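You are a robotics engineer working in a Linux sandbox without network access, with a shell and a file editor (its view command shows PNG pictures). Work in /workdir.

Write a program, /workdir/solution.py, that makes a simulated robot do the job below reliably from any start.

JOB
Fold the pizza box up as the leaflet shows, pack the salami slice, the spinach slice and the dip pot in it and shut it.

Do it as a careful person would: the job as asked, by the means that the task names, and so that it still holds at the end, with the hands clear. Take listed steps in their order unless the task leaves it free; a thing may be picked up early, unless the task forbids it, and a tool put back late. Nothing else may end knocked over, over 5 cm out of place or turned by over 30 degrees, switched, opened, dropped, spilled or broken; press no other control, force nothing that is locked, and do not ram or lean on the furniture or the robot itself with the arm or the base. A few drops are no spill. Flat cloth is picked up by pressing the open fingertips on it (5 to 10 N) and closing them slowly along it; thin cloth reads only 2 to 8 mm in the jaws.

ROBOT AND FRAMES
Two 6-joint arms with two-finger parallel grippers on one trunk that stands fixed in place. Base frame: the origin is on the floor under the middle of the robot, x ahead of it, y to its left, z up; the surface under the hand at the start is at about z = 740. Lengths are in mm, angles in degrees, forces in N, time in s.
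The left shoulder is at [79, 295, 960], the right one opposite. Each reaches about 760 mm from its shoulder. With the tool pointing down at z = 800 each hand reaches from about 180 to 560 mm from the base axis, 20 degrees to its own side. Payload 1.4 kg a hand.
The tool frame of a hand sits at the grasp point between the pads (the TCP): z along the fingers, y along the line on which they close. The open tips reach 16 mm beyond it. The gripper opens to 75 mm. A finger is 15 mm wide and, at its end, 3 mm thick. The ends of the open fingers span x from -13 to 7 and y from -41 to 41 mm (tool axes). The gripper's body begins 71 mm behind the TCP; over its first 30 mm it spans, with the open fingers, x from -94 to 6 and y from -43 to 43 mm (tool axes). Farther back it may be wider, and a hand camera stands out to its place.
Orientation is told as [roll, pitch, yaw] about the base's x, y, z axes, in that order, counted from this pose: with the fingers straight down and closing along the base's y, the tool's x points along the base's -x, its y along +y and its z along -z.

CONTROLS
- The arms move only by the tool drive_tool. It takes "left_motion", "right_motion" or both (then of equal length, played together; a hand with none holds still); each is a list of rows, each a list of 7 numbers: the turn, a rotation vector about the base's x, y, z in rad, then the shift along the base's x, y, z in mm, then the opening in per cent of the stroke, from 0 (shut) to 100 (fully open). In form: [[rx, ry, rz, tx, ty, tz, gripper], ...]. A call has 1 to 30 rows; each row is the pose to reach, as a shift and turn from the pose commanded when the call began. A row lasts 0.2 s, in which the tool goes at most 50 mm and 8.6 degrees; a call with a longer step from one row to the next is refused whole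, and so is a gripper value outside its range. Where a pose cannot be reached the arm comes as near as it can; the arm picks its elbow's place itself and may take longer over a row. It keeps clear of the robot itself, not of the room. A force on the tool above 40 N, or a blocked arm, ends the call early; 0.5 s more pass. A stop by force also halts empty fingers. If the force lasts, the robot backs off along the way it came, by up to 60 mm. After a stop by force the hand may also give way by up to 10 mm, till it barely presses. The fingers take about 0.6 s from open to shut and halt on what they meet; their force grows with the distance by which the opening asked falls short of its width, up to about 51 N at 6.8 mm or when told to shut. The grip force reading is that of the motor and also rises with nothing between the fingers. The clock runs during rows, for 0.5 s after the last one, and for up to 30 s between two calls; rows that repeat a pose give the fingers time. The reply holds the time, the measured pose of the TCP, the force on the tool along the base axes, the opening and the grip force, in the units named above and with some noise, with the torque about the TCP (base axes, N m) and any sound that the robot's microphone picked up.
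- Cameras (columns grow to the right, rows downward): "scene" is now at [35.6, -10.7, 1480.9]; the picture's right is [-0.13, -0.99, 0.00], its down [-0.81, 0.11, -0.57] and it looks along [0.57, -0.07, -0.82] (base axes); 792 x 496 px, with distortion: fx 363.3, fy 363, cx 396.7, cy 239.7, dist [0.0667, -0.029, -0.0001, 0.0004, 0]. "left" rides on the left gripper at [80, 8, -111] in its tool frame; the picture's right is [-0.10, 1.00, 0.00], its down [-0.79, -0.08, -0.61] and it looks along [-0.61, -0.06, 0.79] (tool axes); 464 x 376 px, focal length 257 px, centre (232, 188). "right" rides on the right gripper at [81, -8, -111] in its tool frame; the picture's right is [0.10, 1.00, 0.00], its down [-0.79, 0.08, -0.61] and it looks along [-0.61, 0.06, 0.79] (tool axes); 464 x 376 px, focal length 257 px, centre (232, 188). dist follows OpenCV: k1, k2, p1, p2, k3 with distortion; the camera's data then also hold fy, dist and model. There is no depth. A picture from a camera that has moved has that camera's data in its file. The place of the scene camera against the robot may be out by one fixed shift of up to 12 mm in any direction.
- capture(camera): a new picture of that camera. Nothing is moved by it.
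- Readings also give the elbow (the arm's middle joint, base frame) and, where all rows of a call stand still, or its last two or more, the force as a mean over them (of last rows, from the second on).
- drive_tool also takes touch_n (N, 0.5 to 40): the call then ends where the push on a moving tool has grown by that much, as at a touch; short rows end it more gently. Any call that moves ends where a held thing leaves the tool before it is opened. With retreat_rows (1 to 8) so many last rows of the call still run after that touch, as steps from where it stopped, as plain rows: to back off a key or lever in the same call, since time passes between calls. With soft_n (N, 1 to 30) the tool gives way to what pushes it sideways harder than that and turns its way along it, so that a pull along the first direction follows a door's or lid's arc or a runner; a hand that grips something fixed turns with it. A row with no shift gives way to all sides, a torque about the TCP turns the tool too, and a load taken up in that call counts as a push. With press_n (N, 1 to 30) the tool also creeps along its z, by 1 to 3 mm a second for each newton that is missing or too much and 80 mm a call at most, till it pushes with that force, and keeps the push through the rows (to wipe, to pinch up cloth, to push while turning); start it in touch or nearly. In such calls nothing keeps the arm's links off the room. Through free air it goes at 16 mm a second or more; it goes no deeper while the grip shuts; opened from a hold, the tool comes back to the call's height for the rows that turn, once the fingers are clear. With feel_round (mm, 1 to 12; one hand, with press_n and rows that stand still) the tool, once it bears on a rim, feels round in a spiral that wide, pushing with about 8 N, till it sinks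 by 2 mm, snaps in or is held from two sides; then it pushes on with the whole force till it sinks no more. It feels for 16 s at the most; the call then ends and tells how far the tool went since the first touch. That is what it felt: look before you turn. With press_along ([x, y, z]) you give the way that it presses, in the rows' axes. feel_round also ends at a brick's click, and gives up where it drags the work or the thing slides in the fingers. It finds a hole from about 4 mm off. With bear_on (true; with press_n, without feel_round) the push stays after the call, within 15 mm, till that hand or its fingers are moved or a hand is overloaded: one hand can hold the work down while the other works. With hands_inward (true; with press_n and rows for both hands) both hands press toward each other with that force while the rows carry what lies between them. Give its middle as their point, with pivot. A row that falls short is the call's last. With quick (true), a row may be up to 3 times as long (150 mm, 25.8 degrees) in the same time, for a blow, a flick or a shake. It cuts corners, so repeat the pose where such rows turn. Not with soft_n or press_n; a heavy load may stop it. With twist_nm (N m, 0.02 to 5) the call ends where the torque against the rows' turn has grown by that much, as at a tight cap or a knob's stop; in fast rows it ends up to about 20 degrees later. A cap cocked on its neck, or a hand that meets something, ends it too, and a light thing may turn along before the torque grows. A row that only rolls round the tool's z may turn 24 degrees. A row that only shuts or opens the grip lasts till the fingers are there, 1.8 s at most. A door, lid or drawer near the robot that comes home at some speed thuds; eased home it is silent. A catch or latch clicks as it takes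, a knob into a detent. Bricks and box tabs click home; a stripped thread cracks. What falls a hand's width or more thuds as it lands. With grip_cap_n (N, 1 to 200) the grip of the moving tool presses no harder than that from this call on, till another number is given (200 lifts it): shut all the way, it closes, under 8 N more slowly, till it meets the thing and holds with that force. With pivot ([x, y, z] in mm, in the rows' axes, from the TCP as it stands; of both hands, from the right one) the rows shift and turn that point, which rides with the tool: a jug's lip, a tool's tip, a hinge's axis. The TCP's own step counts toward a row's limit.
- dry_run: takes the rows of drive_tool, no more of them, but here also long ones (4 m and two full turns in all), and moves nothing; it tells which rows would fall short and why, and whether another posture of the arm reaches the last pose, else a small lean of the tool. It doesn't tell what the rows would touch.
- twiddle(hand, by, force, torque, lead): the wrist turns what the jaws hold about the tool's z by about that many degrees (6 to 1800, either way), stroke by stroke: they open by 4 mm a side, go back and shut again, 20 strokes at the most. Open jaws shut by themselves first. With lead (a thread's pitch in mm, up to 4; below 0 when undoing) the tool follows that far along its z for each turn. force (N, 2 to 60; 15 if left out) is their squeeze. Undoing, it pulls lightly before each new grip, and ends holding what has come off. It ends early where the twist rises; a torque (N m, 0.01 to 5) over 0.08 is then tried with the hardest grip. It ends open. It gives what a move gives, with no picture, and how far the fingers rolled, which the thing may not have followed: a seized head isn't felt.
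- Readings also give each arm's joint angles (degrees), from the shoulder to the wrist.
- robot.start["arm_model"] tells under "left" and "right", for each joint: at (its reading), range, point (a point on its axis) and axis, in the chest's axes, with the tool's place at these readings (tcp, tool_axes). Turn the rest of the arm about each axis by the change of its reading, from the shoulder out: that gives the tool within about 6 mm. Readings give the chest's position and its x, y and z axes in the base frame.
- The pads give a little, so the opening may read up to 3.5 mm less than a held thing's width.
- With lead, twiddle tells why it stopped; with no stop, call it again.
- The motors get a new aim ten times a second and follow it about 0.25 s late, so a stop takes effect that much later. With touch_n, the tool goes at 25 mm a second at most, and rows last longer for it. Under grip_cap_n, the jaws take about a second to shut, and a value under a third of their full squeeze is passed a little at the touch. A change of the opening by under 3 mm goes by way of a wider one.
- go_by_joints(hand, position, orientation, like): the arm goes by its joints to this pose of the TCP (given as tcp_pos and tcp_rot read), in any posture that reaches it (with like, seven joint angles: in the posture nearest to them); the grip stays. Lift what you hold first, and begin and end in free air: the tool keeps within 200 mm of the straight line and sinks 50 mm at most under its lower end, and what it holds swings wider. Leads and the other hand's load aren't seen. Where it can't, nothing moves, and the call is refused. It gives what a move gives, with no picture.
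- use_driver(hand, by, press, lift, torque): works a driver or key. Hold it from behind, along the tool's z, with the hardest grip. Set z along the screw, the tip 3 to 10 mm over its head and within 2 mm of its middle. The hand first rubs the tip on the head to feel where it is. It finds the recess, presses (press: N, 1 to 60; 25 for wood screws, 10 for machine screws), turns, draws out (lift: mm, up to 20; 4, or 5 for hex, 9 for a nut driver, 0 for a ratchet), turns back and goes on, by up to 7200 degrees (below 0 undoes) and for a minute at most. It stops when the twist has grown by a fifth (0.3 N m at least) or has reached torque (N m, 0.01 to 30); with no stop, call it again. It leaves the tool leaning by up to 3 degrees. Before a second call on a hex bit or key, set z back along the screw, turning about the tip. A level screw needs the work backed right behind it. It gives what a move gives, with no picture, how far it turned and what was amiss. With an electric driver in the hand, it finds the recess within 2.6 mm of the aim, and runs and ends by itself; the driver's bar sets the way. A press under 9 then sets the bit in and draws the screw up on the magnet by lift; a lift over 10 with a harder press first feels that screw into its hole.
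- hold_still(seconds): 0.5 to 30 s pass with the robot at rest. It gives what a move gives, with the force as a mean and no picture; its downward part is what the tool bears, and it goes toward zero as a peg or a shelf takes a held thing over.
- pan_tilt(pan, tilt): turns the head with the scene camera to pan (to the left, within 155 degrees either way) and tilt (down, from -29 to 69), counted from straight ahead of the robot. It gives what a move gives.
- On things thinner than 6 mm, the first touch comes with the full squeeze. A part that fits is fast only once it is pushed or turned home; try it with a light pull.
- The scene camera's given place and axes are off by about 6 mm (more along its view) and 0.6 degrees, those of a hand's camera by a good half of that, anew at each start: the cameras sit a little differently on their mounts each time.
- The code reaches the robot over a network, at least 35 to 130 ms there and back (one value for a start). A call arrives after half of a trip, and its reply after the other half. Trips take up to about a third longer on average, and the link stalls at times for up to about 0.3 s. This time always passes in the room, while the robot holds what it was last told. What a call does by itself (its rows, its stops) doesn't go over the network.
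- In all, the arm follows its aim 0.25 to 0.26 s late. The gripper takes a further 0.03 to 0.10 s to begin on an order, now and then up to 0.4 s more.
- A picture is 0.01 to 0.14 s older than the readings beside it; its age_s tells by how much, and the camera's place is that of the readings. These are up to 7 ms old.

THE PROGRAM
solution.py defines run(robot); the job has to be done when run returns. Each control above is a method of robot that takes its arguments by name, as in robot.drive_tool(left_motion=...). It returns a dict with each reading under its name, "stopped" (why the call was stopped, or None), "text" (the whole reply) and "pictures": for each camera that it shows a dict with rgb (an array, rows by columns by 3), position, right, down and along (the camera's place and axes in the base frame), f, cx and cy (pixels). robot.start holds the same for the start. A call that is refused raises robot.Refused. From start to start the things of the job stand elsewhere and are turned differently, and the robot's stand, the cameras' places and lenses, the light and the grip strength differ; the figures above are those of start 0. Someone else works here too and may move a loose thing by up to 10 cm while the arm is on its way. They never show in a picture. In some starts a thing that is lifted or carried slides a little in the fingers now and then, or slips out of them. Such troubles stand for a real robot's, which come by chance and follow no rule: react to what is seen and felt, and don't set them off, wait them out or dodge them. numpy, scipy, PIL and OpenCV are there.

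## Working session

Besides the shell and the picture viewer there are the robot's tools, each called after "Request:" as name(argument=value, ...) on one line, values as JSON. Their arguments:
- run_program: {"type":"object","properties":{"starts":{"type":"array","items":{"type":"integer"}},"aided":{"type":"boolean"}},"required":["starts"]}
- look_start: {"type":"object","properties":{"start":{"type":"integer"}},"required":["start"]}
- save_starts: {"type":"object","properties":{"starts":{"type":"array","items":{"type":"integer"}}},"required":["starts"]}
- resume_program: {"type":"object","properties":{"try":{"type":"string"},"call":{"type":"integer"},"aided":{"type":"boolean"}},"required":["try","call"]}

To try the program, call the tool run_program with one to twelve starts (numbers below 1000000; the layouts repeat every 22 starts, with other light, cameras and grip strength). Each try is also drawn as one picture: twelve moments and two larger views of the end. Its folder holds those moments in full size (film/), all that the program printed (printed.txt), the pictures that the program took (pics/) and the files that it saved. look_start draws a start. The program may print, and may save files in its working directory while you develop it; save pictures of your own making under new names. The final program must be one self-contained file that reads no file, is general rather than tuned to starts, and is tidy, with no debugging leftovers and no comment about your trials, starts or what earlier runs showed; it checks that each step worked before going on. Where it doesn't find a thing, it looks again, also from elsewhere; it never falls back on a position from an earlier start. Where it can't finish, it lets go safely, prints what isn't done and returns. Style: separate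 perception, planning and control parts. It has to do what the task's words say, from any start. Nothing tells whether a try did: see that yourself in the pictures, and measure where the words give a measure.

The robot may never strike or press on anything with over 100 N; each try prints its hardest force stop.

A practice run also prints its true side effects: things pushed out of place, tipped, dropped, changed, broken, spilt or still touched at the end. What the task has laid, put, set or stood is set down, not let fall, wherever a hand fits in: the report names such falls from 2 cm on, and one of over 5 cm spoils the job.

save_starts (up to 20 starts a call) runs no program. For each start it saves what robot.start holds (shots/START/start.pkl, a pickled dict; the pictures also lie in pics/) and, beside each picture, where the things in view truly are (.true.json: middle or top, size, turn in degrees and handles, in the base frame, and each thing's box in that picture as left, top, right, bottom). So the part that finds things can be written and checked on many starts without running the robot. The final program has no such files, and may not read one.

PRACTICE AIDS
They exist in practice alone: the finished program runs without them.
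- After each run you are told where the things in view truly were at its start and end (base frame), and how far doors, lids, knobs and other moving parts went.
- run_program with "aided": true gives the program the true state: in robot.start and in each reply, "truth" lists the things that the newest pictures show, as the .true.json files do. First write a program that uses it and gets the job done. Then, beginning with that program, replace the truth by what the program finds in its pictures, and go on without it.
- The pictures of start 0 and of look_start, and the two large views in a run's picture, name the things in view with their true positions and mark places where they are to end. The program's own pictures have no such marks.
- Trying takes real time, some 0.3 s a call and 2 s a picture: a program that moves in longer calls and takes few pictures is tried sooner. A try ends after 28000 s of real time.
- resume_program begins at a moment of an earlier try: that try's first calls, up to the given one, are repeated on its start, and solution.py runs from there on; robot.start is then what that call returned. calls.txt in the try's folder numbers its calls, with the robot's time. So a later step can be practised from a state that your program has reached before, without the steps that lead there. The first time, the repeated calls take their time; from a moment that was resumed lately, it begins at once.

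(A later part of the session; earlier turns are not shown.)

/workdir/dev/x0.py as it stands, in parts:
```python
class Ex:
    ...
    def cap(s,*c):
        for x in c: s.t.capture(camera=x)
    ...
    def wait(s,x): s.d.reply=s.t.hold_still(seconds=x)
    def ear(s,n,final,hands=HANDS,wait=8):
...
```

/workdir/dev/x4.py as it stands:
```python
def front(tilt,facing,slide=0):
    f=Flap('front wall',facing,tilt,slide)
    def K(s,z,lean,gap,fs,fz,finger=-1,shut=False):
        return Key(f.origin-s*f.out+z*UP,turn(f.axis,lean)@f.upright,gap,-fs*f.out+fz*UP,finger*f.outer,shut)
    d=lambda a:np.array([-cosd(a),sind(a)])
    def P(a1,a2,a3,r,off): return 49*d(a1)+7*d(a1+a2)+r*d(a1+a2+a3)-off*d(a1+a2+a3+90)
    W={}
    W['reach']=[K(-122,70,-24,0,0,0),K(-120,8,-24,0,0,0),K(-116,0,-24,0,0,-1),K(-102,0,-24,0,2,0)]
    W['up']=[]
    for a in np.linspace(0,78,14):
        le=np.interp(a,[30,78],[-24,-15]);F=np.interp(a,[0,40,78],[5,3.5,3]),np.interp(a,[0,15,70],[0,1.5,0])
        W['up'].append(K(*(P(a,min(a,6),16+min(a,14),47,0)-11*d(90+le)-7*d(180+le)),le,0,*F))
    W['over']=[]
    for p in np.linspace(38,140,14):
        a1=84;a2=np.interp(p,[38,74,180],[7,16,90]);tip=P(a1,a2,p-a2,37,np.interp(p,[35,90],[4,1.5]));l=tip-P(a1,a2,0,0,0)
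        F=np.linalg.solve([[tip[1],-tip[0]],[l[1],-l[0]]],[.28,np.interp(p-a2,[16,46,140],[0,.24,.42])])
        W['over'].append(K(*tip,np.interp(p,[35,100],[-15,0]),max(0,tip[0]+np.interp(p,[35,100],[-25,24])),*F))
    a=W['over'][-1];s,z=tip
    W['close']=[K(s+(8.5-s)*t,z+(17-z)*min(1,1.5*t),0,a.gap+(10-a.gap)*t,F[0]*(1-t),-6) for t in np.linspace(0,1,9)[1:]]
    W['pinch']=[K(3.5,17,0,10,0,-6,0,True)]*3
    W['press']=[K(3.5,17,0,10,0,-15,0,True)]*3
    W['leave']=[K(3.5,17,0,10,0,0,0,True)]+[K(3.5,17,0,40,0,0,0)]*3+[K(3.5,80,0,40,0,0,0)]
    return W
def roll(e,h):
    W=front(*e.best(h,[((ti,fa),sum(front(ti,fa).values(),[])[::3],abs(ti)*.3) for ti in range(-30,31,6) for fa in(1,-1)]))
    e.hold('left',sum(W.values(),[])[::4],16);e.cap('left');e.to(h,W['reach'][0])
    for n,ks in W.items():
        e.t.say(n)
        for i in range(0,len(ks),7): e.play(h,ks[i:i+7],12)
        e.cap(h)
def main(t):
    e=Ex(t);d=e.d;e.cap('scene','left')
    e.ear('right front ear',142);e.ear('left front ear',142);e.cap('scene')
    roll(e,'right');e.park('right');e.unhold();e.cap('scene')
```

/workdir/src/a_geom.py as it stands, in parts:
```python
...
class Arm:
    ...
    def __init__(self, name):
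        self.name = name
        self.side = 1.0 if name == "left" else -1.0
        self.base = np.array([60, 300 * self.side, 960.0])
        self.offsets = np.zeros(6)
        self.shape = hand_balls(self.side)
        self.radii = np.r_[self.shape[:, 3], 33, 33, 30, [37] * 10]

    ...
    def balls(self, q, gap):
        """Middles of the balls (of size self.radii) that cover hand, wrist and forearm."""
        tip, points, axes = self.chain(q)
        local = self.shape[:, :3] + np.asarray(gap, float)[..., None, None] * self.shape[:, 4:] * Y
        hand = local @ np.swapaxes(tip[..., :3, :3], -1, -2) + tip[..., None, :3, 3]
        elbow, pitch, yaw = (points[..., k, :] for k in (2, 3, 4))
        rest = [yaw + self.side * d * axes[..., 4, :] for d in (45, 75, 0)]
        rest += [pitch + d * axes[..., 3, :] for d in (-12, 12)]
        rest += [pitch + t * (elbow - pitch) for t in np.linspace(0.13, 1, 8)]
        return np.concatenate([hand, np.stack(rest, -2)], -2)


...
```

```bash
cd /workdir; ls runs | tail -5; ls runs/040_start2 runs/040_start2/pics | head -80; cat dev/mont.py dev/util.py dev/fit0.py dev/cal0.py; dev/lg 40 | cut -c1-200 | head -90
```

```text
036_start2
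037_start2
038_start2
039_start2
040_start2
runs/040_start2:
calls.txt
film
film.png
log.pkl
log.txt
pics
printed.txt
solution.py

runs/040_start2/pics:
102_scene.json
102_scene.png
103_left.json
103_left.png
108_left.json
108_left.png
116_left.json
116_left.png
124_left.json
124_left.png
132_right.json
132_right.png
139_right.json
139_right.png
144_scene.json
144_scene.png
147_left.json
147_left.png
151_right.json
151_right.png
154_right.json
154_right.png
157_right.json
157_right.png
160_right.json
160_right.png
162_right.json
162_right.png
164_right.json
164_right.png
167_right.json
167_right.png
171_scene.json
171_scene.png
import sys
from PIL import Image, ImageDraw
def mont(files,cols,scale,out='/tmp/a.png',crop=None):
    ims=[Image.open(f).convert('RGB') for f in files]
    if crop: ims=[i.crop(crop) if i.width>700 else i for i in ims]
    ims=[i.resize((int(i.width*scale),int(i.height*scale)),Image.LANCZOS) for i in ims]
    rows=[list(zip(ims,files))[k:k+cols] for k in range(0,len(ims),cols)]
    W=max(sum(i.width for i,_ in r) for r in rows);H=sum(max(i.height for i,_ in r) for r in rows)
    M=Image.new('RGB',(W,H));y=0
    for r in rows:
        x=0
        for i,f in r:
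            ImageDraw.Draw(i).text((3,3),f.split('/')[-1][:-4],fill='red');M.paste(i,(x,y));x+=i.width
        y+=max(i.height for i,_ in r)
    M.save(out);print(M.size)
if __name__=='__main__':
    a=sys.argv[1:];crop=None
    if a[0].startswith('c'): crop=tuple(map(int,a.pop(0)[1:].split(',')))
    mont(a[2:],int(a[0]),float(a[1]),crop=crop)
import json,pickle,numpy as np,cv2
from PIL import Image
def loadpic(f):
    f=f.replace('.png','').replace('.json','')
    c=json.load(open(f+'.json'));c['rgb']=np.array(Image.open(f+'.png').convert('RGB'));return c
def proj(c,P):
    R=np.array([c['right'],c['down'],c['along']]);q=(np.asarray(P,float)-c['position'])@R.T
    x,y=q[...,0]/q[...,2],q[...,1]/q[...,2]
    if c.get('dist') is not None:
        k1,k2,p1,p2,k3=c['dist'];r=x*x+y*y;g=1+k1*r+k2*r*r+k3*r**3
        x,y=x*g+2*p1*x*y+p2*(r+2*x*x),y*g+p1*(r+2*y*y)+2*p2*x*y
    return np.stack([c['f']*x+c['cx'],c.get('fy',c['f'])*y+c['cy']],-1)
def truth(i):
    T={}
    for c in ['scene','left','right']:
        for t in json.load(open(f'/workdir/shots/{i}/pics/000_{c}.true.json'))['things']: T[t['name']]=t
    return T
def rect(c,ctr,yaw,u,v,z=743,s=2.):
    U,V=np.meshgrid(np.arange(u[0],u[1],1/s),np.arange(v[0],v[1],1/s),indexing='ij')
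    a=np.radians(yaw);P=np.stack([ctr[0]+U*np.cos(a)-V*np.sin(a),ctr[1]+U*np.sin(a)+V*np.cos(a),0*U+z],-1)
    m=proj(c,P).astype(np.float32)
    return cv2.remap(c['rgb'],m[...,0],m[...,1],cv2.INTER_CUBIC)
from util import *
from k0 import *
from scipy.ndimage import map_coordinates,gaussian_filter
from scipy.optimize import least_squares
HALF=[(0,-199.5),(33,-199.5),(33,-202),(68,-202),(68,-199.5),(86,-199.5),(89,-152.5),(89,-145.5),(93,-145.5),(94,-153.5),(128,-153.5),(139.5,-133),(139.5,-93.5),(141,-93.5),(141,93.5),(139.5,93.5),(139.5,128),(128,148.5),(94,148.5),(89,149),(100,154),(112,167),(121,181),(128,196),(128,308),(88,322),(88,329),(82,329),(71,369),(0,369)]
OUT=np.array(HALF+[(-u,v) for u,v in HALF[::-1]],float)
def samples():
    P=[];N=[];I=[]
    for k,(a,b) in enumerate(zip(OUT,np.roll(OUT,-1,0))):
        L=np.linalg.norm(b-a)
        if L<12: continue
        t=(b-a)/L
        for s in np.arange(3,L-2.9,3.): P.append(a+t*s);N.append([t[1],-t[0]]);I.append(k)
    return np.array(P),np.array(N),np.array(I)
SP,SN,SI=samples()
def adj(c,x):
    R=np.array([c['right'],c['down'],c['along']]).T;R=Ro.from_rotvec(np.radians(x[:3])).as_matrix()@R
    d=dict(c);d.update(right=R[:,0],down=R[:,1],along=R[:,2],position=np.array(c['position'])+x[3:]);return d
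def fit(c,ctr,yaw):
    im=c['rgb'].astype(np.float32);g=cv2.GaussianBlur(im,(0,0),.7)
    B=rot([0,0,1],yaw);P=np.c_[SP,np.zeros(len(SP))]@B.T+[ctr[0],ctr[1],743];N=np.c_[SN,np.zeros(len(SP))]@B.T
    P=P.copy();near=((c['position']-P)*N).sum(1)>0;P[near,2]=741.5
    x=np.zeros(6)
    for rad in [30,20,10,5,3,3]:
        cc=adj(c,x);p=proj(cc,P);t=proj(cc,P+np.cross([0,0,1],N))-p;t/=np.linalg.norm(t,axis=1)[:,None];n=np.c_[t[:,1],-t[:,0]];n*=np.sign(((proj(cc,P+N)-p)*n).sum(1))[:,None]
        s=np.arange(-rad-3,rad+3.1,.5);q=(p[:,None]+n[:,None]*s[None,:,None]).astype(np.float32)
        pr=cv2.remap(g,q[...,0]-.5,q[...,1]-.5,cv2.INTER_LINEAR,borderValue=(0,0,0))
        bl=pr[...,2];red=(pr[...,0]-pr[...,2])/(pr.sum(-1)+1)
        sc=(bl[:,5:-7]-bl[:,7:-5])*((red[:,12:]-red[:,:-12])>.08)*(pr[:,:-12,2]>110)
        k=sc.argmax(1);ar=np.arange(len(k));ok=(sc.max(1)>6)&(k>0)&(k<sc.shape[1]-1)&((P-cc['position'])@cc['along']>30);k=np.clip(k,1,sc.shape[1]-2)
        a,b_,d=sc[ar,k-1],sc[ar,k],sc[ar,k+1];off=s[6:-6][k]+.5*np.clip((a-d)/(2*(a-2*b_+d)-1e-6),-.5,.5);m=p+n*off[:,None]
        f=lambda x:np.r_[((proj(adj(c,x),P[ok])-m[ok])*n[ok]).sum(1),x[:3]/5,x[3:]/15]
        r=least_squares(f,x,loss='cauchy',f_scale=max(rad/5,.5));x=r.x
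    res=r.fun[:-6];mm=-res/((proj(adj(c,x),P[ok]+N[ok])-proj(adj(c,x),P[ok]))*n[ok]).sum(1)
    return x,ok,res,mm,near
if __name__=='__main__':
    import sys
    L=pickle.load(open(sys.argv[1]+'/log.pkl','rb'));b=[t for t in L[0]['o']['truth'] if t['name']=='pizza box'][0]
    out=[];E=[];ims=[]
    for e in L[13:]:
        for h,c in e['o'].get('pictures',{}).items():
            if h=='scene':continue
            x,ok,res,mm,near=fit(c,b['centre'],b['yaw']);o=e['last'] or e['o']
            p=np.array(o[h+'_tcp_pos']);R=Rt(o[h+'_tcp_rot']);D=Ro.from_rotvec(np.radians(x[:3])).as_matrix()
            tip=p+R[:,2]*16;dt=D@(tip-c['position'])+c['position']+x[3:]-tip
            print(e['n'],h,ok.sum(),round(np.median(abs(res)),2),'rot',np.round(x[:3],1),'toolax',np.round(R.T@x[:3],1),'tip',np.round(dt,1),np.round(np.delete(o[h+'_joint angles'],2)).astype(int))
            out.append((h,np.delete(o[h+'_joint angles'],2),{k:v for k,v in c.items() if k!='rgb'},x,np.median(abs(res)),ok.sum()))
            if np.median(abs(res))<.6: E+=list(zip(SI[ok],mm,near[ok]));ims.append(rect(adj(c,x)|dict(cx=231.5,cy=187.5),b['centre'],b['yaw'],(-160,160),(-240,400),s=2.4))
    pickle.dump(out,open(sys.argv[1]+'/cal.pkl','wb'))
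    E=np.array(E);print([(tuple(OUT[int(k)].astype(int).tolist()),round(float(np.median(E[E[:,0]==k,1])),1)) for k in np.unique(E[:,0])])
    A=np.array(ims,np.float32);A[A.max(-1)<85]=np.nan
    Image.fromarray(np.nan_to_num(np.nanmean(A,0)).astype(np.uint8)).save('/tmp/a.png')
from fit0 import *
import sys
D=pickle.load(open(sys.argv[1]+'/cal.pkl','rb'))
def grav(h,q):
    p,R,P,A=fk(h,q,True)
    ms=[(1.4,(P[1]+P[2])/2,1),(1.0,(P[2]+P[3])/2,2),(.47,(P[3]+P[4])/2,3),(.4,P[4]+R[:,2]*20,4),(.7,P[4]+R[:,2]*75,5)]
    return np.array([sum(np.cross(c-P[j],[0,0,-9.81e-3*m])@A[j] for m,c,l in ms if l>=j) for j in range(6)])
np.set_printoptions(suppress=True,linewidth=200)
for h in HANDS:
    d=[e for e in D if e[0]==h and e[4]<.28]
    def f(y,w):
        r=[]
        for _,q,c,x,_,_ in d:
            p0,R0_=fk(h,q);Rc=np.array([c['right'],c['down'],c['along']]).T
            mp=R0_.T@(c['position']-p0)+y[6:9];mR=Ro.from_rotvec(np.radians(y[9:12])).as_matrix()@R0_.T@Rc
            dq=y[:6].copy();dq[1:5]+=y[12:16]*grav(h,q)[1:5]
            p,R=fk(h,q+dq);t=adj(c,x);Rtrue=np.array([t['right'],t['down'],t['along']]).T@mR.T
            r.append(np.r_[t['position']-Rtrue@mp-p,np.degrees(Ro.from_matrix(Rtrue@R.T).as_rotvec())*3])
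        return np.r_[np.ravel(r),y*w]
    for name,wg in(('nograv',1e3),('grav',.5)):
        w=np.r_[[.3]*6,[.2]*3,[1.]*3,[wg]*4]
        r=least_squares(f,np.zeros(16),args=(w,));e=r.fun[:-16].reshape(-1,6)
        print(h,name,np.round(r.x,2),'rms',np.round(e.std(0)/[1,1,1,3,3,3],2))
/workdir/runs/040_start2
0 pb=306,125,48 rbe=-5 rs=85 rfe=-5 ls=84
right front ear left [(12.0, -1, 0, 0, 70), (12.0, 1, 0, 52.0, 142)]
hold 11 [50. 70.  3.] 20.0
3 r g0/36 F-10,-5,-1 @50,68,85
4 r g0/36 F2,1,13 @50,70,10
5 l g36/0 F-2,5,1 @96,-122,82 iw=15 the left upper arm leant on something, up to 9 N
7 l g12/0 F-3,9,3 @98,-132,53 r g0/36 F-2,2,27 @50,71,9 pb=307,125,48 the left upper arm leant on something, up to 23 N
8 l g0/38 F-2,9,3 @98,-134,55 the left upper arm leant on something, up to 26 N
9 l g0/38 F1,1,3 @81,-126,45 r g0/36 F0,0,15 @50,71,10 rs=101 rfe=11 the left upper arm leant on something, up to 27 N
11 l g32/0 F1,-2,-2 @78,-115,77 r g0/36 F0,1,14 @50,71,10 rs=86 rfe=0
12 l g36/0 F-3,5,0 @64,-116,81
14 l g12/0 F0,0,0 @66,-118,34 r g0/36 F0,1,13 @50,71,10 rs=85
15 l g0/35 F-1,0,0 @66,-118,33
16 l g0/36 F1,2,-1 @71,-67,33 r g0/36 F0,1,13 @50,71,10
18 l g32/0 F1,-2,-2 @55,-98,80 r g0/36 F0,0,13 @50,71,10
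20 l g32/0 F0,-2,2 @130,110,323
21 r g0/36 F-4,-2,0 @53,72,86
22 r g0/37 F1,1,1 @-311,-287,329
left front ear right [(12.0, -1, 0, 0, 142)]
hold 12 [50. 70.  3.] 20.0
23 l g0/39 F-1,3,0 @51,70,83
24 l g0/39 F-1,1,11 @51,70,2
25 r g36/0 F-4,0,0 @-94,-121,84
27 l g0/39 F0,0,11 @51,70,2 r g12/0 F-1,0,0 @-93,-122,34 lfe=2
28 r g2/51 F0,0,2 @-97,-122,33 ls=86 lfe=0
29 l g0/40 F0,-1,12 @51,70,2 r g2/51 F5,1,0 @-76,-69,37 ls=85 lfe=141
31 l g0/39 F-1,0,12 @51,70,2 r g32/0 F1,-1,-1 @-66,-95,82 ls=84 lfe=83
33 r g32/0 F2,0,3 @-308,-287,328
34 l g0/39 F1,-1,0 @48,70,83
35 l g0/39 F0,2,-3 @130,113,323
best 8.4 (12, 1)
hold 14 [50. 70.  3.] 20.0
37 l g0/39 F1,0,2 @51,67,83
38 l g0/40 F0,1,11 @50,72,1
40 r g0/40 F-9,4,0 @2,-218,74
reach
41 l g0/39 F0,1,15 @50,69,1 r g0/39 F-9,1,1 @2,-199,7 pb=306,125,48 iw=16
up
43 l g0/39 F0,3,17 @49,69,3 r g0/39 F5,-4,-2 @2,-160,61 pb=306,125,48/2 bw=2 ls=83 fw=2 wt=17 iw=62
44 l g0/40 F0,0,13 @50,69,2 r g0/39 F5,-1,0 @-1,-75,88 pb=305,125,48 bw=0 fw=0 wt=2 iw=32
over
46 l g0/39 F0,0,14 @50,71,1 r g46/0 F-4,0,1 @1,-88,67
47 l g0/40 F0,-1,14 @50,71,1 r g52/0 F-3,0,2 @1,-94,35
close
49 l g0/39 F-1,-2,14 @50,71,1 r g15/0 F-1,-1,3 @-12,-93,9
50 l g0/39 F-1,0,15 @50,71,1 r g10/0 F-2,0,3 @-11,-93,9
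pinch
52 l g0/39 F-1,-1,13 @50,71,1 r g0/38 F-2,0,3 @-12,-92,9
press
54 l g0/40 F0,-1,14 @50,71,1 r g0/37 F0,0,10 @-13,-92,7
leave
56 l g0/39 F-1,0,15 @50,71,1 r g40/0 F-3,0,-1 @2,-94,80
58 r g40/0 F2,-1,3 @-308,-291,329
59 l g0/39 F-1,0,-2 @51,68,81
60 l g0/39 F-2,0,-4 @133,110,324
```

View /workdir/start0/pics/000_scene.png

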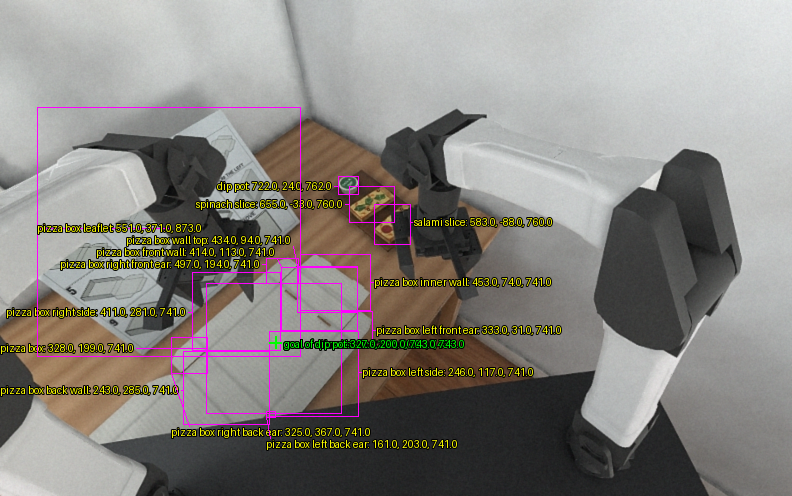

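```bash
cd /workdir; ls runs/040_start2/film; tail -80 runs/040_start2/calls.txt | cut -c1-100 | head -30; python3 - <<'E'
import pickle,numpy as np
L=pickle.load(open('runs/040_start2/log.pkl','rb'))
for n in (4,5,7,9,12,16):
    o=L[n]['o'];print(n,o['left_joint angles'],o['left_elbow'],o['right_joint angles'],o['right_elbow'])
E
```

```text
00_149s.png
01_175s.png
02_185s.png
03_210s.png
04_223s.png
05_241s.png
06_271s.png
07_289s.png
08_321s.png
09_344s.png
10_364s.png
11_375s.png
53 152.7 s capture
54 152.8 s capture
55 155.6 s drive_tool
56 156.8 s drive_tool
57 159.4 s drive_tool
58 175.0 s hold_still
59 177.1 s drive_tool
60 181.7 s drive_tool
61 185.2 s drive_tool
62 189.7 s drive_tool
63 192.5 s drive_tool
64 194.4 s drive_tool
65 195.7 s drive_tool
66 197.1 s drive_tool
67 198.1 s drive_tool
68 200.9 s drive_tool
69 204.3 s drive_tool
70 205.5 s drive_tool
71 209.8 s drive_tool
72 209.9 s capture
73 210.0 s capture
74 218.8 s drive_tool
75 223.0 s drive_tool
76 226.6 s drive_tool
77 226.8 s capture
78 229.0 s drive_tool
79 229.8 s drive_tool
80 232.8 s drive_tool
81 241.5 s hold_still
82 244.9 s drive_tool
4 [-0.4, -19.7, 0.0, 98.2, 72.5, 88.7, 0.0] [-9.1, 299.0, 1209.0] [71.7, 69.3, 0.0, 46.5, 43.1, 97.7, -22.9] [144.1, -47.0, 1052.9]
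5 [23.5, 57.8, 0.0, 51.2, 74.3, 82.3, -18.4] [283.0, 203.0, 1101.2] [71.7, 69.3, 0.0, 46.5, 43.1, 97.7, -22.9] [144.1, -47.0, 1052.9]
7 [23.6, 57.8, 0.0, 57.2, 65.0, 82.2, -18.2] [283.0, 203.0, 1101.2] [71.7, 69.3, 0.0, 46.6, 42.9, 97.7, -22.9] [144.1, -47.0, 1052.9]
9 [30.2, 44.7, 0.0, 83.3, 49.8, 84.2, -81.9] [238.0, 197.1, 1147.8] [71.7, 69.2, 0.0, 46.7, 42.9, 97.8, -22.9] [143.9, -47.0, 1054.0]
12 [20.0, 40.0, 0.0, 84.3, 59.3, 82.6, 105.6] [237.9, 234.9, 1162.1] [71.7, 69.2, 0.0, 46.7, 42.9, 97.8, -22.9] [143.9, -47.0, 1054.0]
16 [20.7, 46.5, 0.0, 84.4, 52.5, 82.5, 16.7] [257.9, 224.9, 1141.8] [71.7, 69.2, 0.0, 46.7, 42.9, 97.8, -22.9] [143.9, -47.0, 1054.0]
```

View /workdir/runs/040_start2/film.png

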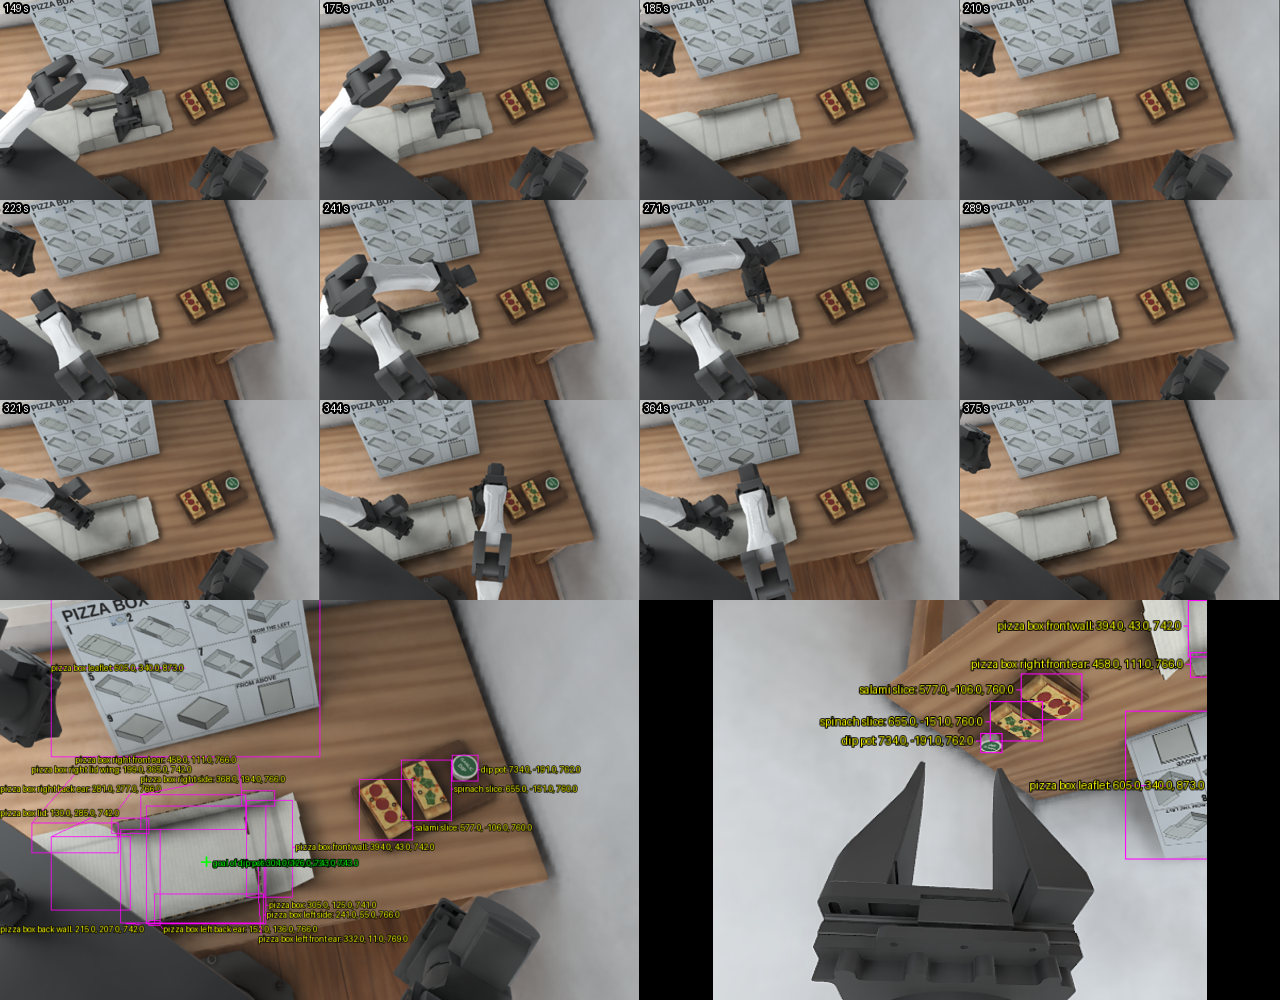

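```bash
cd /workdir; python3 - <<'E'
import re
p='src/a_geom.py';s=open(p).read()
s=s.replace("self.radii = np.r_[self.shape[:, 3], 33, 33, 30, [37] * 10]","self.radii = np.r_[self.shape[:, 3], 33, 33, 30, [37] * 9, 50, [38] * 4]")
s=s.replace("""        elbow, pitch, yaw = (points[..., k, :] for k in (2, 3, 4))""","""        shoulder, elbow, pitch, yaw = (points[..., k, :] for k in (1, 2, 3, 4))""")
s=s.replace("""for t in np.linspace(0.13, 1, 8)]
""","""for t in np.linspace(0.13, 1, 8)]
        rest += [elbow + t * (shoulder - elbow) for t in (0.14, 0.28, 0.41, 0.53)]
""")
s=s.replace("cover hand, wrist and forearm.","cover the hand and the arm.")
open(p,'w').write(s)
E
dev/mk x0 x4; python3 - <<'E'
import pickle,numpy as np,runpy
g=runpy.run_path('/workdir/solution.py');A=g['ARMS']
L=pickle.load(open('/workdir/runs/040_start2/log.pkl','rb'))
for n in (5,7,9,12,16):
    o=L[n]['o'];b=[A[h].balls(np.delete(o[h+'_joint angles'],2),0) for h in('left','right')];r=A['left'].radii
    D=np.linalg.norm(b[0][:,None]-b[1],axis=-1)-r-r[:,None];print(n,D.min().round(),np.unravel_index(D.argmin(),D.shape),len(r))
E
python3 dev/mock.py 40 0
```

```text
5 -10.0 (np.int64(44), np.int64(33)) 46
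7 -10.0 (np.int64(44), np.int64(33)) 46
9 16.0 (np.int64(44), np.int64(33)) 46
12 33.0 (np.int64(45), np.int64(33)) 46
16 19.0 (np.int64(44), np.int64(33)) 46
right front ear left [(12.0, -1, 0, 0, 70), (12.0, 1, 0, 52.0, 142)]
 hold 7 [-50.  20.   3.] 10.0
 left front ear right [(12.0, -1, 0, 0, 142)]
 hold 12 [50. 70.  3.] 20.0
 best 8.4 (12, 1)
 hold 13 [ 0. 70.  3.] 20.0
 reach
 up
 over
 close
 pinch
 press
 leave
 mock done
```

Request:
resume_program(try="040_start2", call=71, aided=true)

```text
start 2: the program ran to its end; ended at 373 s after 61 calls; force stops 0; side effects: none; picture: runs/041_start2/film.png
truly, at the start (base frame, mm): pizza box middle [393.0, 113.0, 741.0], turned 47.0 degrees; salami slice middle [577.0, -106.0, 760.0], turned -117.0 degrees; pizza box inside top [391.0, 114.0, 743.0], turned 47.0 degrees; spinach slice middle [655.0, -151.0, 760.0], turned -123.0 degrees; dip pot middle [734.0, -191.0, 762.0], turned -110.0 degrees; pizza box left front ear middle [402.0, -56.0, 741.0], turned to -0.0 degrees (shut 90.0, open 0.0); pizza box left back ear middle [225.0, 111.0, 741.0], turned to 0.0 degrees (shut 90.0, open 0.0); pizza box left side middle [313.0, 28.0, 741.0], turned to 0.0 degrees (shut 90.0, open 0.0); pizza box back wall middle [304.0, 196.0, 741.0], turned to -0.0 degrees (shut 90.0, open 0.0); pizza box left lid wing middle [144.0, 200.0, 741.0], turned to 0.0 degrees (shut 90.0, open 0.0); pizza box inner wall middle [521.0, -8.0, 741.0], turned to 0.0 degrees (shut 90.0, open 0.0); pizza box wall top middle [501.0, 10.0, 741.0], turned to -0.0 degrees (shut 90.0, open 0.0); pizza box front wall middle [481.0, 30.0, 741.0], turned to -0.0 degrees (shut 90.0, open 0.0); pizza box lid middle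 [220.0, 275.0, 741.0], turned to 0.0 degrees (shut 90.0, open 0.0); pizza box right back ear middle [384.0, 280.0, 741.0], turned to 0.0 degrees (shut 90.0, open 0.0); pizza box right side middle [472.0, 197.0, 741.0], turned to 0.0 degrees (shut 90.0, open 0.0)
truly, at the end (base frame, mm): pizza box middle [307.0, 125.0, 741.0], turned 48.0 degrees; salami slice middle [577.0, -106.0, 760.0], turned -117.0 degrees; pizza box inside top [305.0, 126.0, 743.0], turned 48.0 degrees; spinach slice middle [655.0, -151.0, 760.0], turned -123.0 degrees; dip pot middle [734.0, -191.0, 762.0], turned -110.0 degrees; pizza box right back ear middle [281.0, 277.0, 766.0], turned to -5.0 degrees (shut 90.0, open 0.0); pizza box right side middle [369.0, 194.0, 766.0], turned to 85.8 degrees (shut 90.0, open 0.0); pizza box right lid wing middle [199.0, 365.0, 742.0], turned to 0.5 degrees (shut 90.0, open 0.0); pizza box back wall middle [217.0, 206.0, 742.0], turned to 0.2 degrees (shut 90.0, open 0.0); pizza box lid middle [130.0, 283.0, 742.0], turned to -0.2 degrees (shut 90.0, open 0.0); pizza box left back ear middle [154.0, 135.0, 766.0], turned to -0.7 degrees (shut 90.0, open 0.0); pizza box inner wall middle [386.0, 54.0, 798.0], turned to 70.5 degrees (shut 90.0, open 0.0); pizza box right front ear middle [421.0, 108.0, 768.0], turned to 84.0 degrees (shut 90.0, open 0.0); pizza box leaflet middle [605.0, 340.0, 873.0], turned -40.0 degrees; pizza box left side middle [244.0, 55.0, 766.0], turned to 84.3 degrees (shut 90.0, open 0.0); pizza box wall top middle [402.0, 40.0, 784.0], turned to 29.7 degrees (shut 90.0, open 0.0)
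truly, parts that move: pizza box left front ear turns from 90 (shut) to 0 (open) degrees: -0 at the start, -0.7 to 140.8 on the way, 83.4 at the end; pizza box left back ear turns from 90 (shut) to 0 (open) degrees: 0 at the start, -0.8 to 0 on the way, -0.7 at the end; pizza box left side turns from 90 (shut) to 0 (open) degrees: 0 at the start, 0 to 87.7 on the way, 84.3 at the end; pizza box back wall turns from 90 (shut) to 0 (open) degrees: -0 at the start, -0 to 0.2 on the way, 0.2 at the end; pizza box left lid wing turns from 90 (shut) to 0 (open) degrees: 0 at the start, 0 to 0 on the way, 0 at the end; pizza box inner wall turns from 90 (shut) to 0 (open) degrees: 0 at the start, 0 to 123.8 on the way, 70.5 at the end; pizza box wall top turns from 90 (shut) to 0 (open) degrees: -0 at the start, -0.8 to 57.8 on the way, 29.7 at the end; pizza box front wall turns from 90 (shut) to 0 (open) degrees: -0 at the start, -0.3 to 90.7 on the way, 51.8 at the end
```

```bash
cd /workdir; dev/lg | cut -c1-170; ls runs/041*/pics/*.png
```

```text
/workdir/runs/041_start2
0 pb=306,125,48 rbe=-5 rs=85 rfe=-5 ls=84
right front ear left [(12.0, -1, 0, 0, 70), (12.0, 1, 0, 52.0, 142)]
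hold 7 [-50.  20.   3.] 10.0
3 r g0/36 F-4,-2,-1 @-50,20,84 iw=15
4 r g0/36 F-1,0,13 @-49,22,8
5 l g36/0 F-2,6,0 @96,-123,81
7 l g12/0 F0,0,0 @95,-124,32 r g0/36 F0,1,13 @-49,22,8
8 l g2/51 F2,-8,-1 @96,-125,32 rs=84 rfe=0
9 l g2/52 F1,-3,1 @69,-105,34 r g0/36 F1,1,12 @-49,22,8 rfe=69
10 pb=307,125,48
11 l g32/0 F0,1,-2 @74,-116,77 r g0/36 F1,1,14 @-50,23,8 rs=85 rfe=39
12 l g36/0 F2,-5,0 @65,-116,81
14 l g12/0 F0,1,0 @66,-118,33 r g0/36 F0,2,13 @-50,23,8 rfe=45
15 l g2/51 F-1,-1,2 @66,-117,34 rfe=52
16 l g2/51 F0,2,0 @70,-63,34 r g0/36 F0,1,13 @-50,23,8 rs=84 rfe=141
18 l g32/0 F1,0,0 @56,-97,81 r g0/36 F0,0,13 @-50,23,8 rs=85 rfe=84
20 l g32/0 F2,-1,3 @129,109,322
21 r g0/36 F-2,-1,-2 @-49,20,82
22 r g0/37 F1,0,2 @-312,-289,329
left front ear right [(12.0, -1, 0, 0, 142)]
hold 12 [50. 70.  3.] 20.0
23 l g0/38 F-2,1,0 @52,70,83
24 l g0/38 F0,1,12 @51,70,2
25 r g36/0 F-4,1,0 @-93,-123,85
27 l g0/39 F0,0,11 @51,70,2 r g12/1 F0,0,0 @-92,-122,34 lfe=4
28 r g2/51 F0,0,2 @-97,-123,34 ls=85 lfe=0
29 l g0/39 F1,0,12 @51,70,2 r g2/51 F5,0,1 @-76,-69,37 lfe=141
31 l g0/38 F-1,1,12 @51,70,2 r g32/0 F5,-1,-1 @-66,-95,82 ls=84 lfe=83
33 r g32/0 F0,1,0 @-308,-287,328
34 l g0/39 F0,-1,-1 @48,71,82
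35 l g0/39 F-3,1,-4 @131,114,322
best 8.4 (12, 1)
hold 14 [50. 70.  3.] 20.0
37 l g0/39 F0,-1,2 @52,68,83
38 l g0/38 F0,-1,13 @50,72,1
40 r g0/39 F-7,3,0 @2,-219,73
reach
41 l g0/39 F-1,1,15 @50,70,2 r g0/39 F-9,1,1 @2,-199,6
up
43 l g0/40 F-1,2,14 @49,69,2 r g0/40 F6,-5,0 @3,-154,70 fw=27 wt=12 iw=43
44 l g0/39 F1,0,11 @49,69,2 r g0/39 F-4,-2,1 @3,-82,92 rs=84 rfe=89 ls=83 fw=87 lfe=89 wt=8 iw=33
over
46 l g0/38 F0,0,14 @49,72,1 r g46/0 F8,-1,4 @4,-88,77 rfe=92 fw=91 lfe=92 wt=14 iw=52
47 l g0/39 F0,0,13 @49,72,1 r g52/0 F-2,-1,4 @5,-92,46 rfe=89 fw=88 lfe=89 wt=15 iw=106
close
49 l g0/38 F0,-1,13 @49,72,1 r g24/44 F-7,-1,10 @4,-87,35 rs=85 rfe=90 ls=85 fw=90 lfe=90 wt=27 iw=118
50 l g0/39 F0,0,14 @49,72,1 r g19/43 F5,0,11 @5,-91,36 rs=86 ls=86 wt=35
51 wt=36
pinch
52 l g0/38 F0,0,13 @49,72,1 r g9/36 F-1,-1,10 @4,-94,34 rs=87 ls=87 fw=91 wt=53 iw=124
53 wt=54
press
54 l g0/38 F0,0,13 @49,72,1 r g8/33 F-1,1,18 @4,-94,32 rs=88 ls=88 wt=58 iw=121
leave
56 l g0/39 F0,0,15 @49,72,1 r g40/0 F-1,0,-1 @3,-93,80 rs=86 rfe=84 ls=84 fw=52 lfe=83 wt=30 iw=71
57 iw=70
58 r g40/0 F1,0,1 @-309,-289,329
59 l g0/39 F2,-3,-1 @49,69,80
60 l g0/39 F0,0,-2 @132,112,324

runs/041_start2/pics/102_scene.png
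runs/041_start2/pics/103_left.png
runs/041_start2/pics/108_left.png
runs/041_start2/pics/116_left.png
runs/041_start2/pics/124_left.png
runs/041_start2/pics/132_right.png
runs/041_start2/pics/139_right.png
runs/041_start2/pics/144_scene.png
runs/041_start2/pics/147_left.png
runs/041_start2/pics/150_right.png
runs/041_start2/pics/154_right.png
runs/041_start2/pics/157_right.png
runs/041_start2/pics/160_right.png
runs/041_start2/pics/162_right.png
runs/041_start2/pics/164_right.png
runs/041_start2/pics/166_right.png
runs/041_start2/pics/171_scene.png
```

```bash
cd /workdir; for r in runs/0[0-3]*; do f=$r/log.txt; [ -f $f ] && grep -E "wt=[0-9]{2}" $f | sed "s|^|$(basename $r) |" | sed -E 's/l g0\/[0-9]+ F[^ ]+ @[^ ]+//' | cut -c1-130; done | head -50; python3 dev/mont.py 3 0.9 runs/041_start2/pics/1{54,57,62}_right.png
```

```text
032_start2 20  r g0/39 F5,-6,0 @3,-178,46 fw=9 wt=10 iw=39
032_start2 21  r g0/40 F4,-5,1 @3,-151,73 fw=30 wt=13 iw=44
033_start2 10  r g0/40 F-6,1,1 @-1,-175,46 iw=40 fw=10 wt=10
033_start2 11  r g0/40 F2,-4,0 @0,-149,73 iw=43 fw=32 wt=12
033_start2 15  r g32/0 F-1,-1,3 @-2,-69,71 rs=66 lfe=130 iw=48 ls=68 rfe=125 fw=101 wt=15
033_start2 16  r g65/0 F-3,1,12 @-3,-83,62 rs=68 lfe=140 iw=54 ls=67 rfe=139 fw=104 wt=16
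033_start2 20  r g11/5 F-4,2,19 @3,-80,58 rs=69 lfe=149 iw=58 ls=69 rfe=149 wt=18
033_start2 24  r g0/39 F-2,3,28 @3,-76,53 rs=63 lfe=153 iw=40 ls=63 rfe=153 fw=110 wt=33
033_start2 26  r g40/1 F-2,1,9 @6,-84,49 rs=56 lfe=159 iw=53 ls=56 rfe=159 fw=115 wt=35
033_start2 27  r g40/0 F4,-1,0 @0,-94,79 rs=54 lfe=113 iw=34 ls=55 rfe=113 fw=96 wt=18
033_start2 29 r g40/0 F1,0,0 @-273,-263,328 rs=55 lfe=90 iw=31 ls=56 rfe=90 fw=65 wt=16
038_start2 53  r g0/39 F8,-6,-3 @0,-178,38 rs=69 rfe=11 fw=2 wt=10 iw=46
038_start2 55  r g0/40 F1,-4,0 @2,-128,82 pb=355,98,47 rs=19 rfe=53 fw=46 bw=0 wt=11 iw=52 ls=53 lfe=58
038_start2 60  r g56/0 F-2,0,8 @7,-89,70 rs=30 rfe=122 fw=103 wt=11 iw=52 ls=65 lfe=129
038_start2 61  r g51/1 F-5,1,11 @7,-87,65 rs=32 rfe=125 fw=104 wt=12 iw=55 ls=67 lfe=135
038_start2 63  r g31/1 F-4,1,19 @7,-77,61 rs=33 rfe=129 wt=14 iw=58 ls=69 lfe=140
038_start2 64  r g10/2 F-5,3,20 @7,-78,59 pb=355,98,48 rs=34 rfe=132 rbe=-3 fw=107 wt=16 iw=55 ls=66 lfe=149
038_start2 66  r g0/39 F-5,2,20 @8,-77,59 pb=356,98,48 rs=36 fw=111 wt=14 iw=47 ls=61 lfe=152
038_start2 68  r g0/39 F-4,4,25 @7,-66,50 rs=41 rfe=148 fw=123 wt=16 iw=41 ls=48 lfe=162
038_start2 70  r g40/1 F-6,1,10 @11,-83,51 rs=37 rfe=150 fw=127 wt=13 iw=40 ls=38 lfe=153
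(1251, 338)
```

View /tmp/a.png

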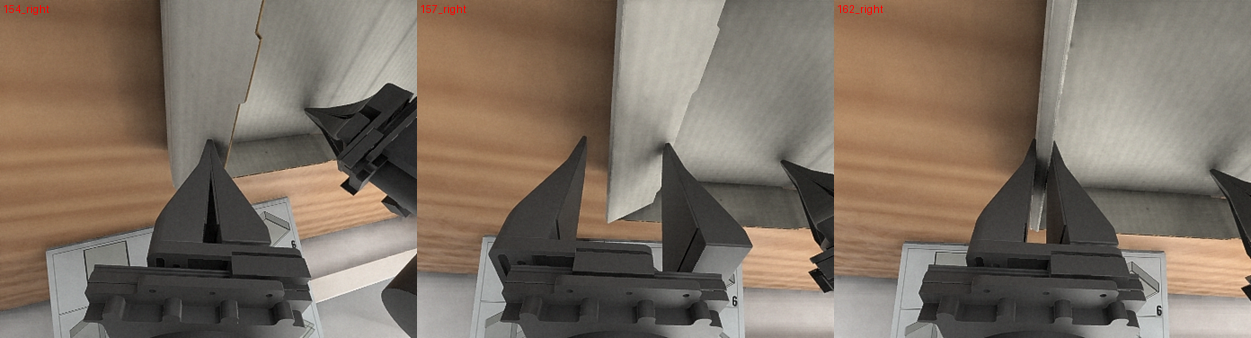

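```bash
cd /workdir; python3 - <<'E'
p='dev/x4.py';s=open(p).read()
a=s.index("    W['pinch']=");b=s.index("    return W")
s=s[:a]+"""    W['pinch']=[K(3.5,25,0,10,0,-6,0,True)]*2
    W['loose']=[K(3.5,28,0,16,3,0,0)]*3+[K(3.5,z,0,16,3,-10,0) for z in(25,20,15,12)]
    W['snug']=[K(3.5,12,0,9,3,-10,0)]*14
    W['leave']=[K(3.5,12,0,9,0,0,0)]+[K(3.5,14,0,40,0,0,0)]*3+[K(3.5,80,0,40,0,0,0)]
"""+s[b:]
s=s.replace("    e.ear('right front ear',142);e.ear('left front ear',142);e.cap('scene')\n","")
s=s.replace("        e.cap(h)\n","        if n=='snug': e.wait(4);e.wait(4)\n        if n in('up','snug','leave'): e.cap(h)\n")
open(p,'w').write(s)
E
dev/mk x0 x4; python3 dev/mock.py 41 36
```

```text
best 8.4 (12, 1)
 hold 14 [50. 70.  3.] 20.0
 reach
 up
 over
 close
 pinch
 loose
 snug
 leave
 mock done
```

Request:
resume_program(try="041_start2", call=107, aided=true)

```text
start 2: the program ran to its end; ended at 389 s after 27 calls; force stops 0; side effects: pizza box front is still touched; pizza box inner is still touched; picture: runs/042_start2/film.png
truly, at the start (base frame, mm): pizza box middle [393.0, 113.0, 741.0], turned 47.0 degrees; salami slice middle [577.0, -106.0, 760.0], turned -117.0 degrees; pizza box inside top [391.0, 114.0, 743.0], turned 47.0 degrees; spinach slice middle [655.0, -151.0, 760.0], turned -123.0 degrees; dip pot middle [734.0, -191.0, 762.0], turned -110.0 degrees; pizza box left front ear middle [402.0, -56.0, 741.0], turned to -0.0 degrees (shut 90.0, open 0.0); pizza box left back ear middle [225.0, 111.0, 741.0], turned to 0.0 degrees (shut 90.0, open 0.0); pizza box left side middle [313.0, 28.0, 741.0], turned to 0.0 degrees (shut 90.0, open 0.0); pizza box back wall middle [304.0, 196.0, 741.0], turned to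 -0.0 degrees (shut 90.0, open 0.0); pizza box left lid wing middle [144.0, 200.0, 741.0], turned to 0.0 degrees (shut 90.0, open 0.0); pizza box inner wall middle [521.0, -8.0, 741.0], turned to 0.0 degrees (shut 90.0, open 0.0); pizza box wall top middle [501.0, 10.0, 741.0], turned to -0.0 degrees (shut 90.0, open 0.0); pizza box front wall middle [481.0, 30.0, 741.0], turned to -0.0 degrees (shut 90.0, open 0.0); pizza box lid middle [220.0, 275.0, 741.0], turned to 0.0 degrees (shut 90.0, open 0.0); pizza box right back ear middle [384.0, 280.0, 741.0], turned to 0.0 degrees (shut 90.0, open 0.0); pizza box right side middle [472.0, 197.0, 741.0], turned to 0.0 degrees (shut 90.0, open 0.0)
truly, at the end (base frame, mm): pizza box middle [326.0, -241.0, 969.0], turned 2.0 degrees; salami slice middle [577.0, -106.0, 760.0], turned -117.0 degrees; pizza box inside top [326.0, -239.0, 969.0], turned 2.0 degrees; spinach slice middle [655.0, -151.0, 760.0], turned -123.0 degrees; dip pot middle [734.0, -191.0, 762.0], turned -110.0 degrees; pizza box inner wall middle [315.0, -292.0, 1077.0], turned to 107.5 degrees (shut 90.0, open 0.0); pizza box wall top middle [314.0, -314.0, 1086.0], turned to 16.4 degrees (shut 90.0, open 0.0); pizza box front wall middle [318.0, -314.0, 1058.0], turned to 44.4 degrees (shut 90.0, open 0.0); pizza box left front ear middle [257.0, -296.0, 1043.0], turned to 87.4 degrees (shut 90.0, open 0.0); pizza box right front ear middle [380.0, -292.0, 1058.0], turned to 87.4 degrees (shut 90.0, open 0.0); pizza box left side middle [233.0, -228.0, 976.0], turned to 90.6 degrees (shut 90.0, open 0.0); pizza box right side middle [414.0, -221.0, 998.0], turned to 90.6 degrees (shut 90.0, open 0.0); pizza box back wall middle [333.0, -151.0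, 887.0], turned to 1.0 degrees (shut 90.0, open 0.0); pizza box left back ear middle [240.0, -139.0, 894.0], turned to -0.8 degrees (shut 90.0, open 0.0); pizza box right back ear middle [424.0, -132.0, 917.0], turned to -5.0 degrees (shut 90.0, open 0.0); pizza box lid middle [338.0, -57.0, 820.0], turned to 7.7 degrees (shut 90.0, open 0.0)
truly, parts that move: pizza box left front ear turns from 90 (shut) to 0 (open) degrees: -0 at the start, -0 to 92.9 on the way, 87.4 at the end; pizza box left back ear turns from 90 (shut) to 0 (open) degrees: 0 at the start, -0.8 to 0 on the way, -0.8 at the end; pizza box left side turns from 90 (shut) to 0 (open) degrees: 0 at the start, 0 to 90.6 on the way, 90.6 at the end; pizza box back wall turns from 90 (shut) to 0 (open) degrees: -0 at the start, -0 to 2.6 on the way, 1 at the end; pizza box left lid wing turns from 90 (shut) to 0 (open) degrees: 0 at the start, -1.4 to 0 on the way, -1.4 at the end; pizza box inner wall turns from 90 (shut) to 0 (open) degrees: 0 at the start, 0 to 124.4 on the way, 107.5 at the end; pizza box wall top turns from 90 (shut) to 0 (open) degrees: -0 at the start, -0.8 to 57.6 on the way, 16.4 at the end; pizza box front wall turns from 90 (shut) to 0 (open) degrees: -0 at the start, -0.3 to 90.8 on the way, 44.4 at the end
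```

```bash
cd /workdir; dev/lg | sed -E 's/l g0\/[0-9]+ F[^ ]+ @[^ ]+//'| cut -c1-170
```

```text
/workdir/runs/042_start2
0 pb=307,125,48 rbe=-5 rs=85 rfe=84 ls=84 lfe=83
best 8.4 (12, 1)
hold 14 [50. 70.  3.] 20.0
3 
4  pb=306,125,48
6 r g0/39 F8,-4,0 @-1,-220,74 pb=305,125,48 iw=15
reach
7  r g0/39 F6,-5,2 @-1,-199,6 rfe=83
up
8  r g0/40 F1,-4,-2 @-2,-155,68 fw=25 wt=12 iw=44
9  r g0/39 F-2,-2,1 @-1,-84,89 pb=304,125,48 rs=84 rfe=89 ls=83 lfe=89 fw=87 wt=8 iw=34
10 iw=33
over
11  r g46/0 F1,-1,5 @-1,-89,76 rfe=93 lfe=93 fw=91 wt=14 iw=54
12  r g52/0 F-3,0,4 @0,-92,44 rfe=90 lfe=90 fw=90 iw=109
close
13  r g23/44 F-7,0,11 @0,-89,36 rs=85 ls=85 wt=27 iw=118
14  r g18/46 F2,1,11 @0,-91,36 rs=86 ls=86 wt=35 iw=119
pinch
15  r g9/39 F-7,0,9 @0,-95,35 rs=87 ls=87 fw=91 wt=51 iw=124
loose
16  r g17/4 F1,-1,7 @-1,-88,9 pb=303,125,47 fw=90 wt=46 iw=123
snug
17  r g10/10 F2,-3,7 @-1,-91,8 rs=88 ls=88 wt=56 iw=121
18  r g10/9 F2,-3,7 @-1,-91,8 wt=57 iw=120
20 wt=58
leave
22  r g42/10 F2,3,-11 @-2,-82,51 pb=302,125,47/6 bw=3 l=3 rfe=89 lfe=89 fw=83 wt=31 iw=98
24 r g43/22 F1,0,1 @-19,-60,325 pb=326,-241,2/43 rs=91 bw=0 l=8 rfe=87 ls=91 lfe=87 fw=45 wt=16 iw=108
25 
26  fw=44
```

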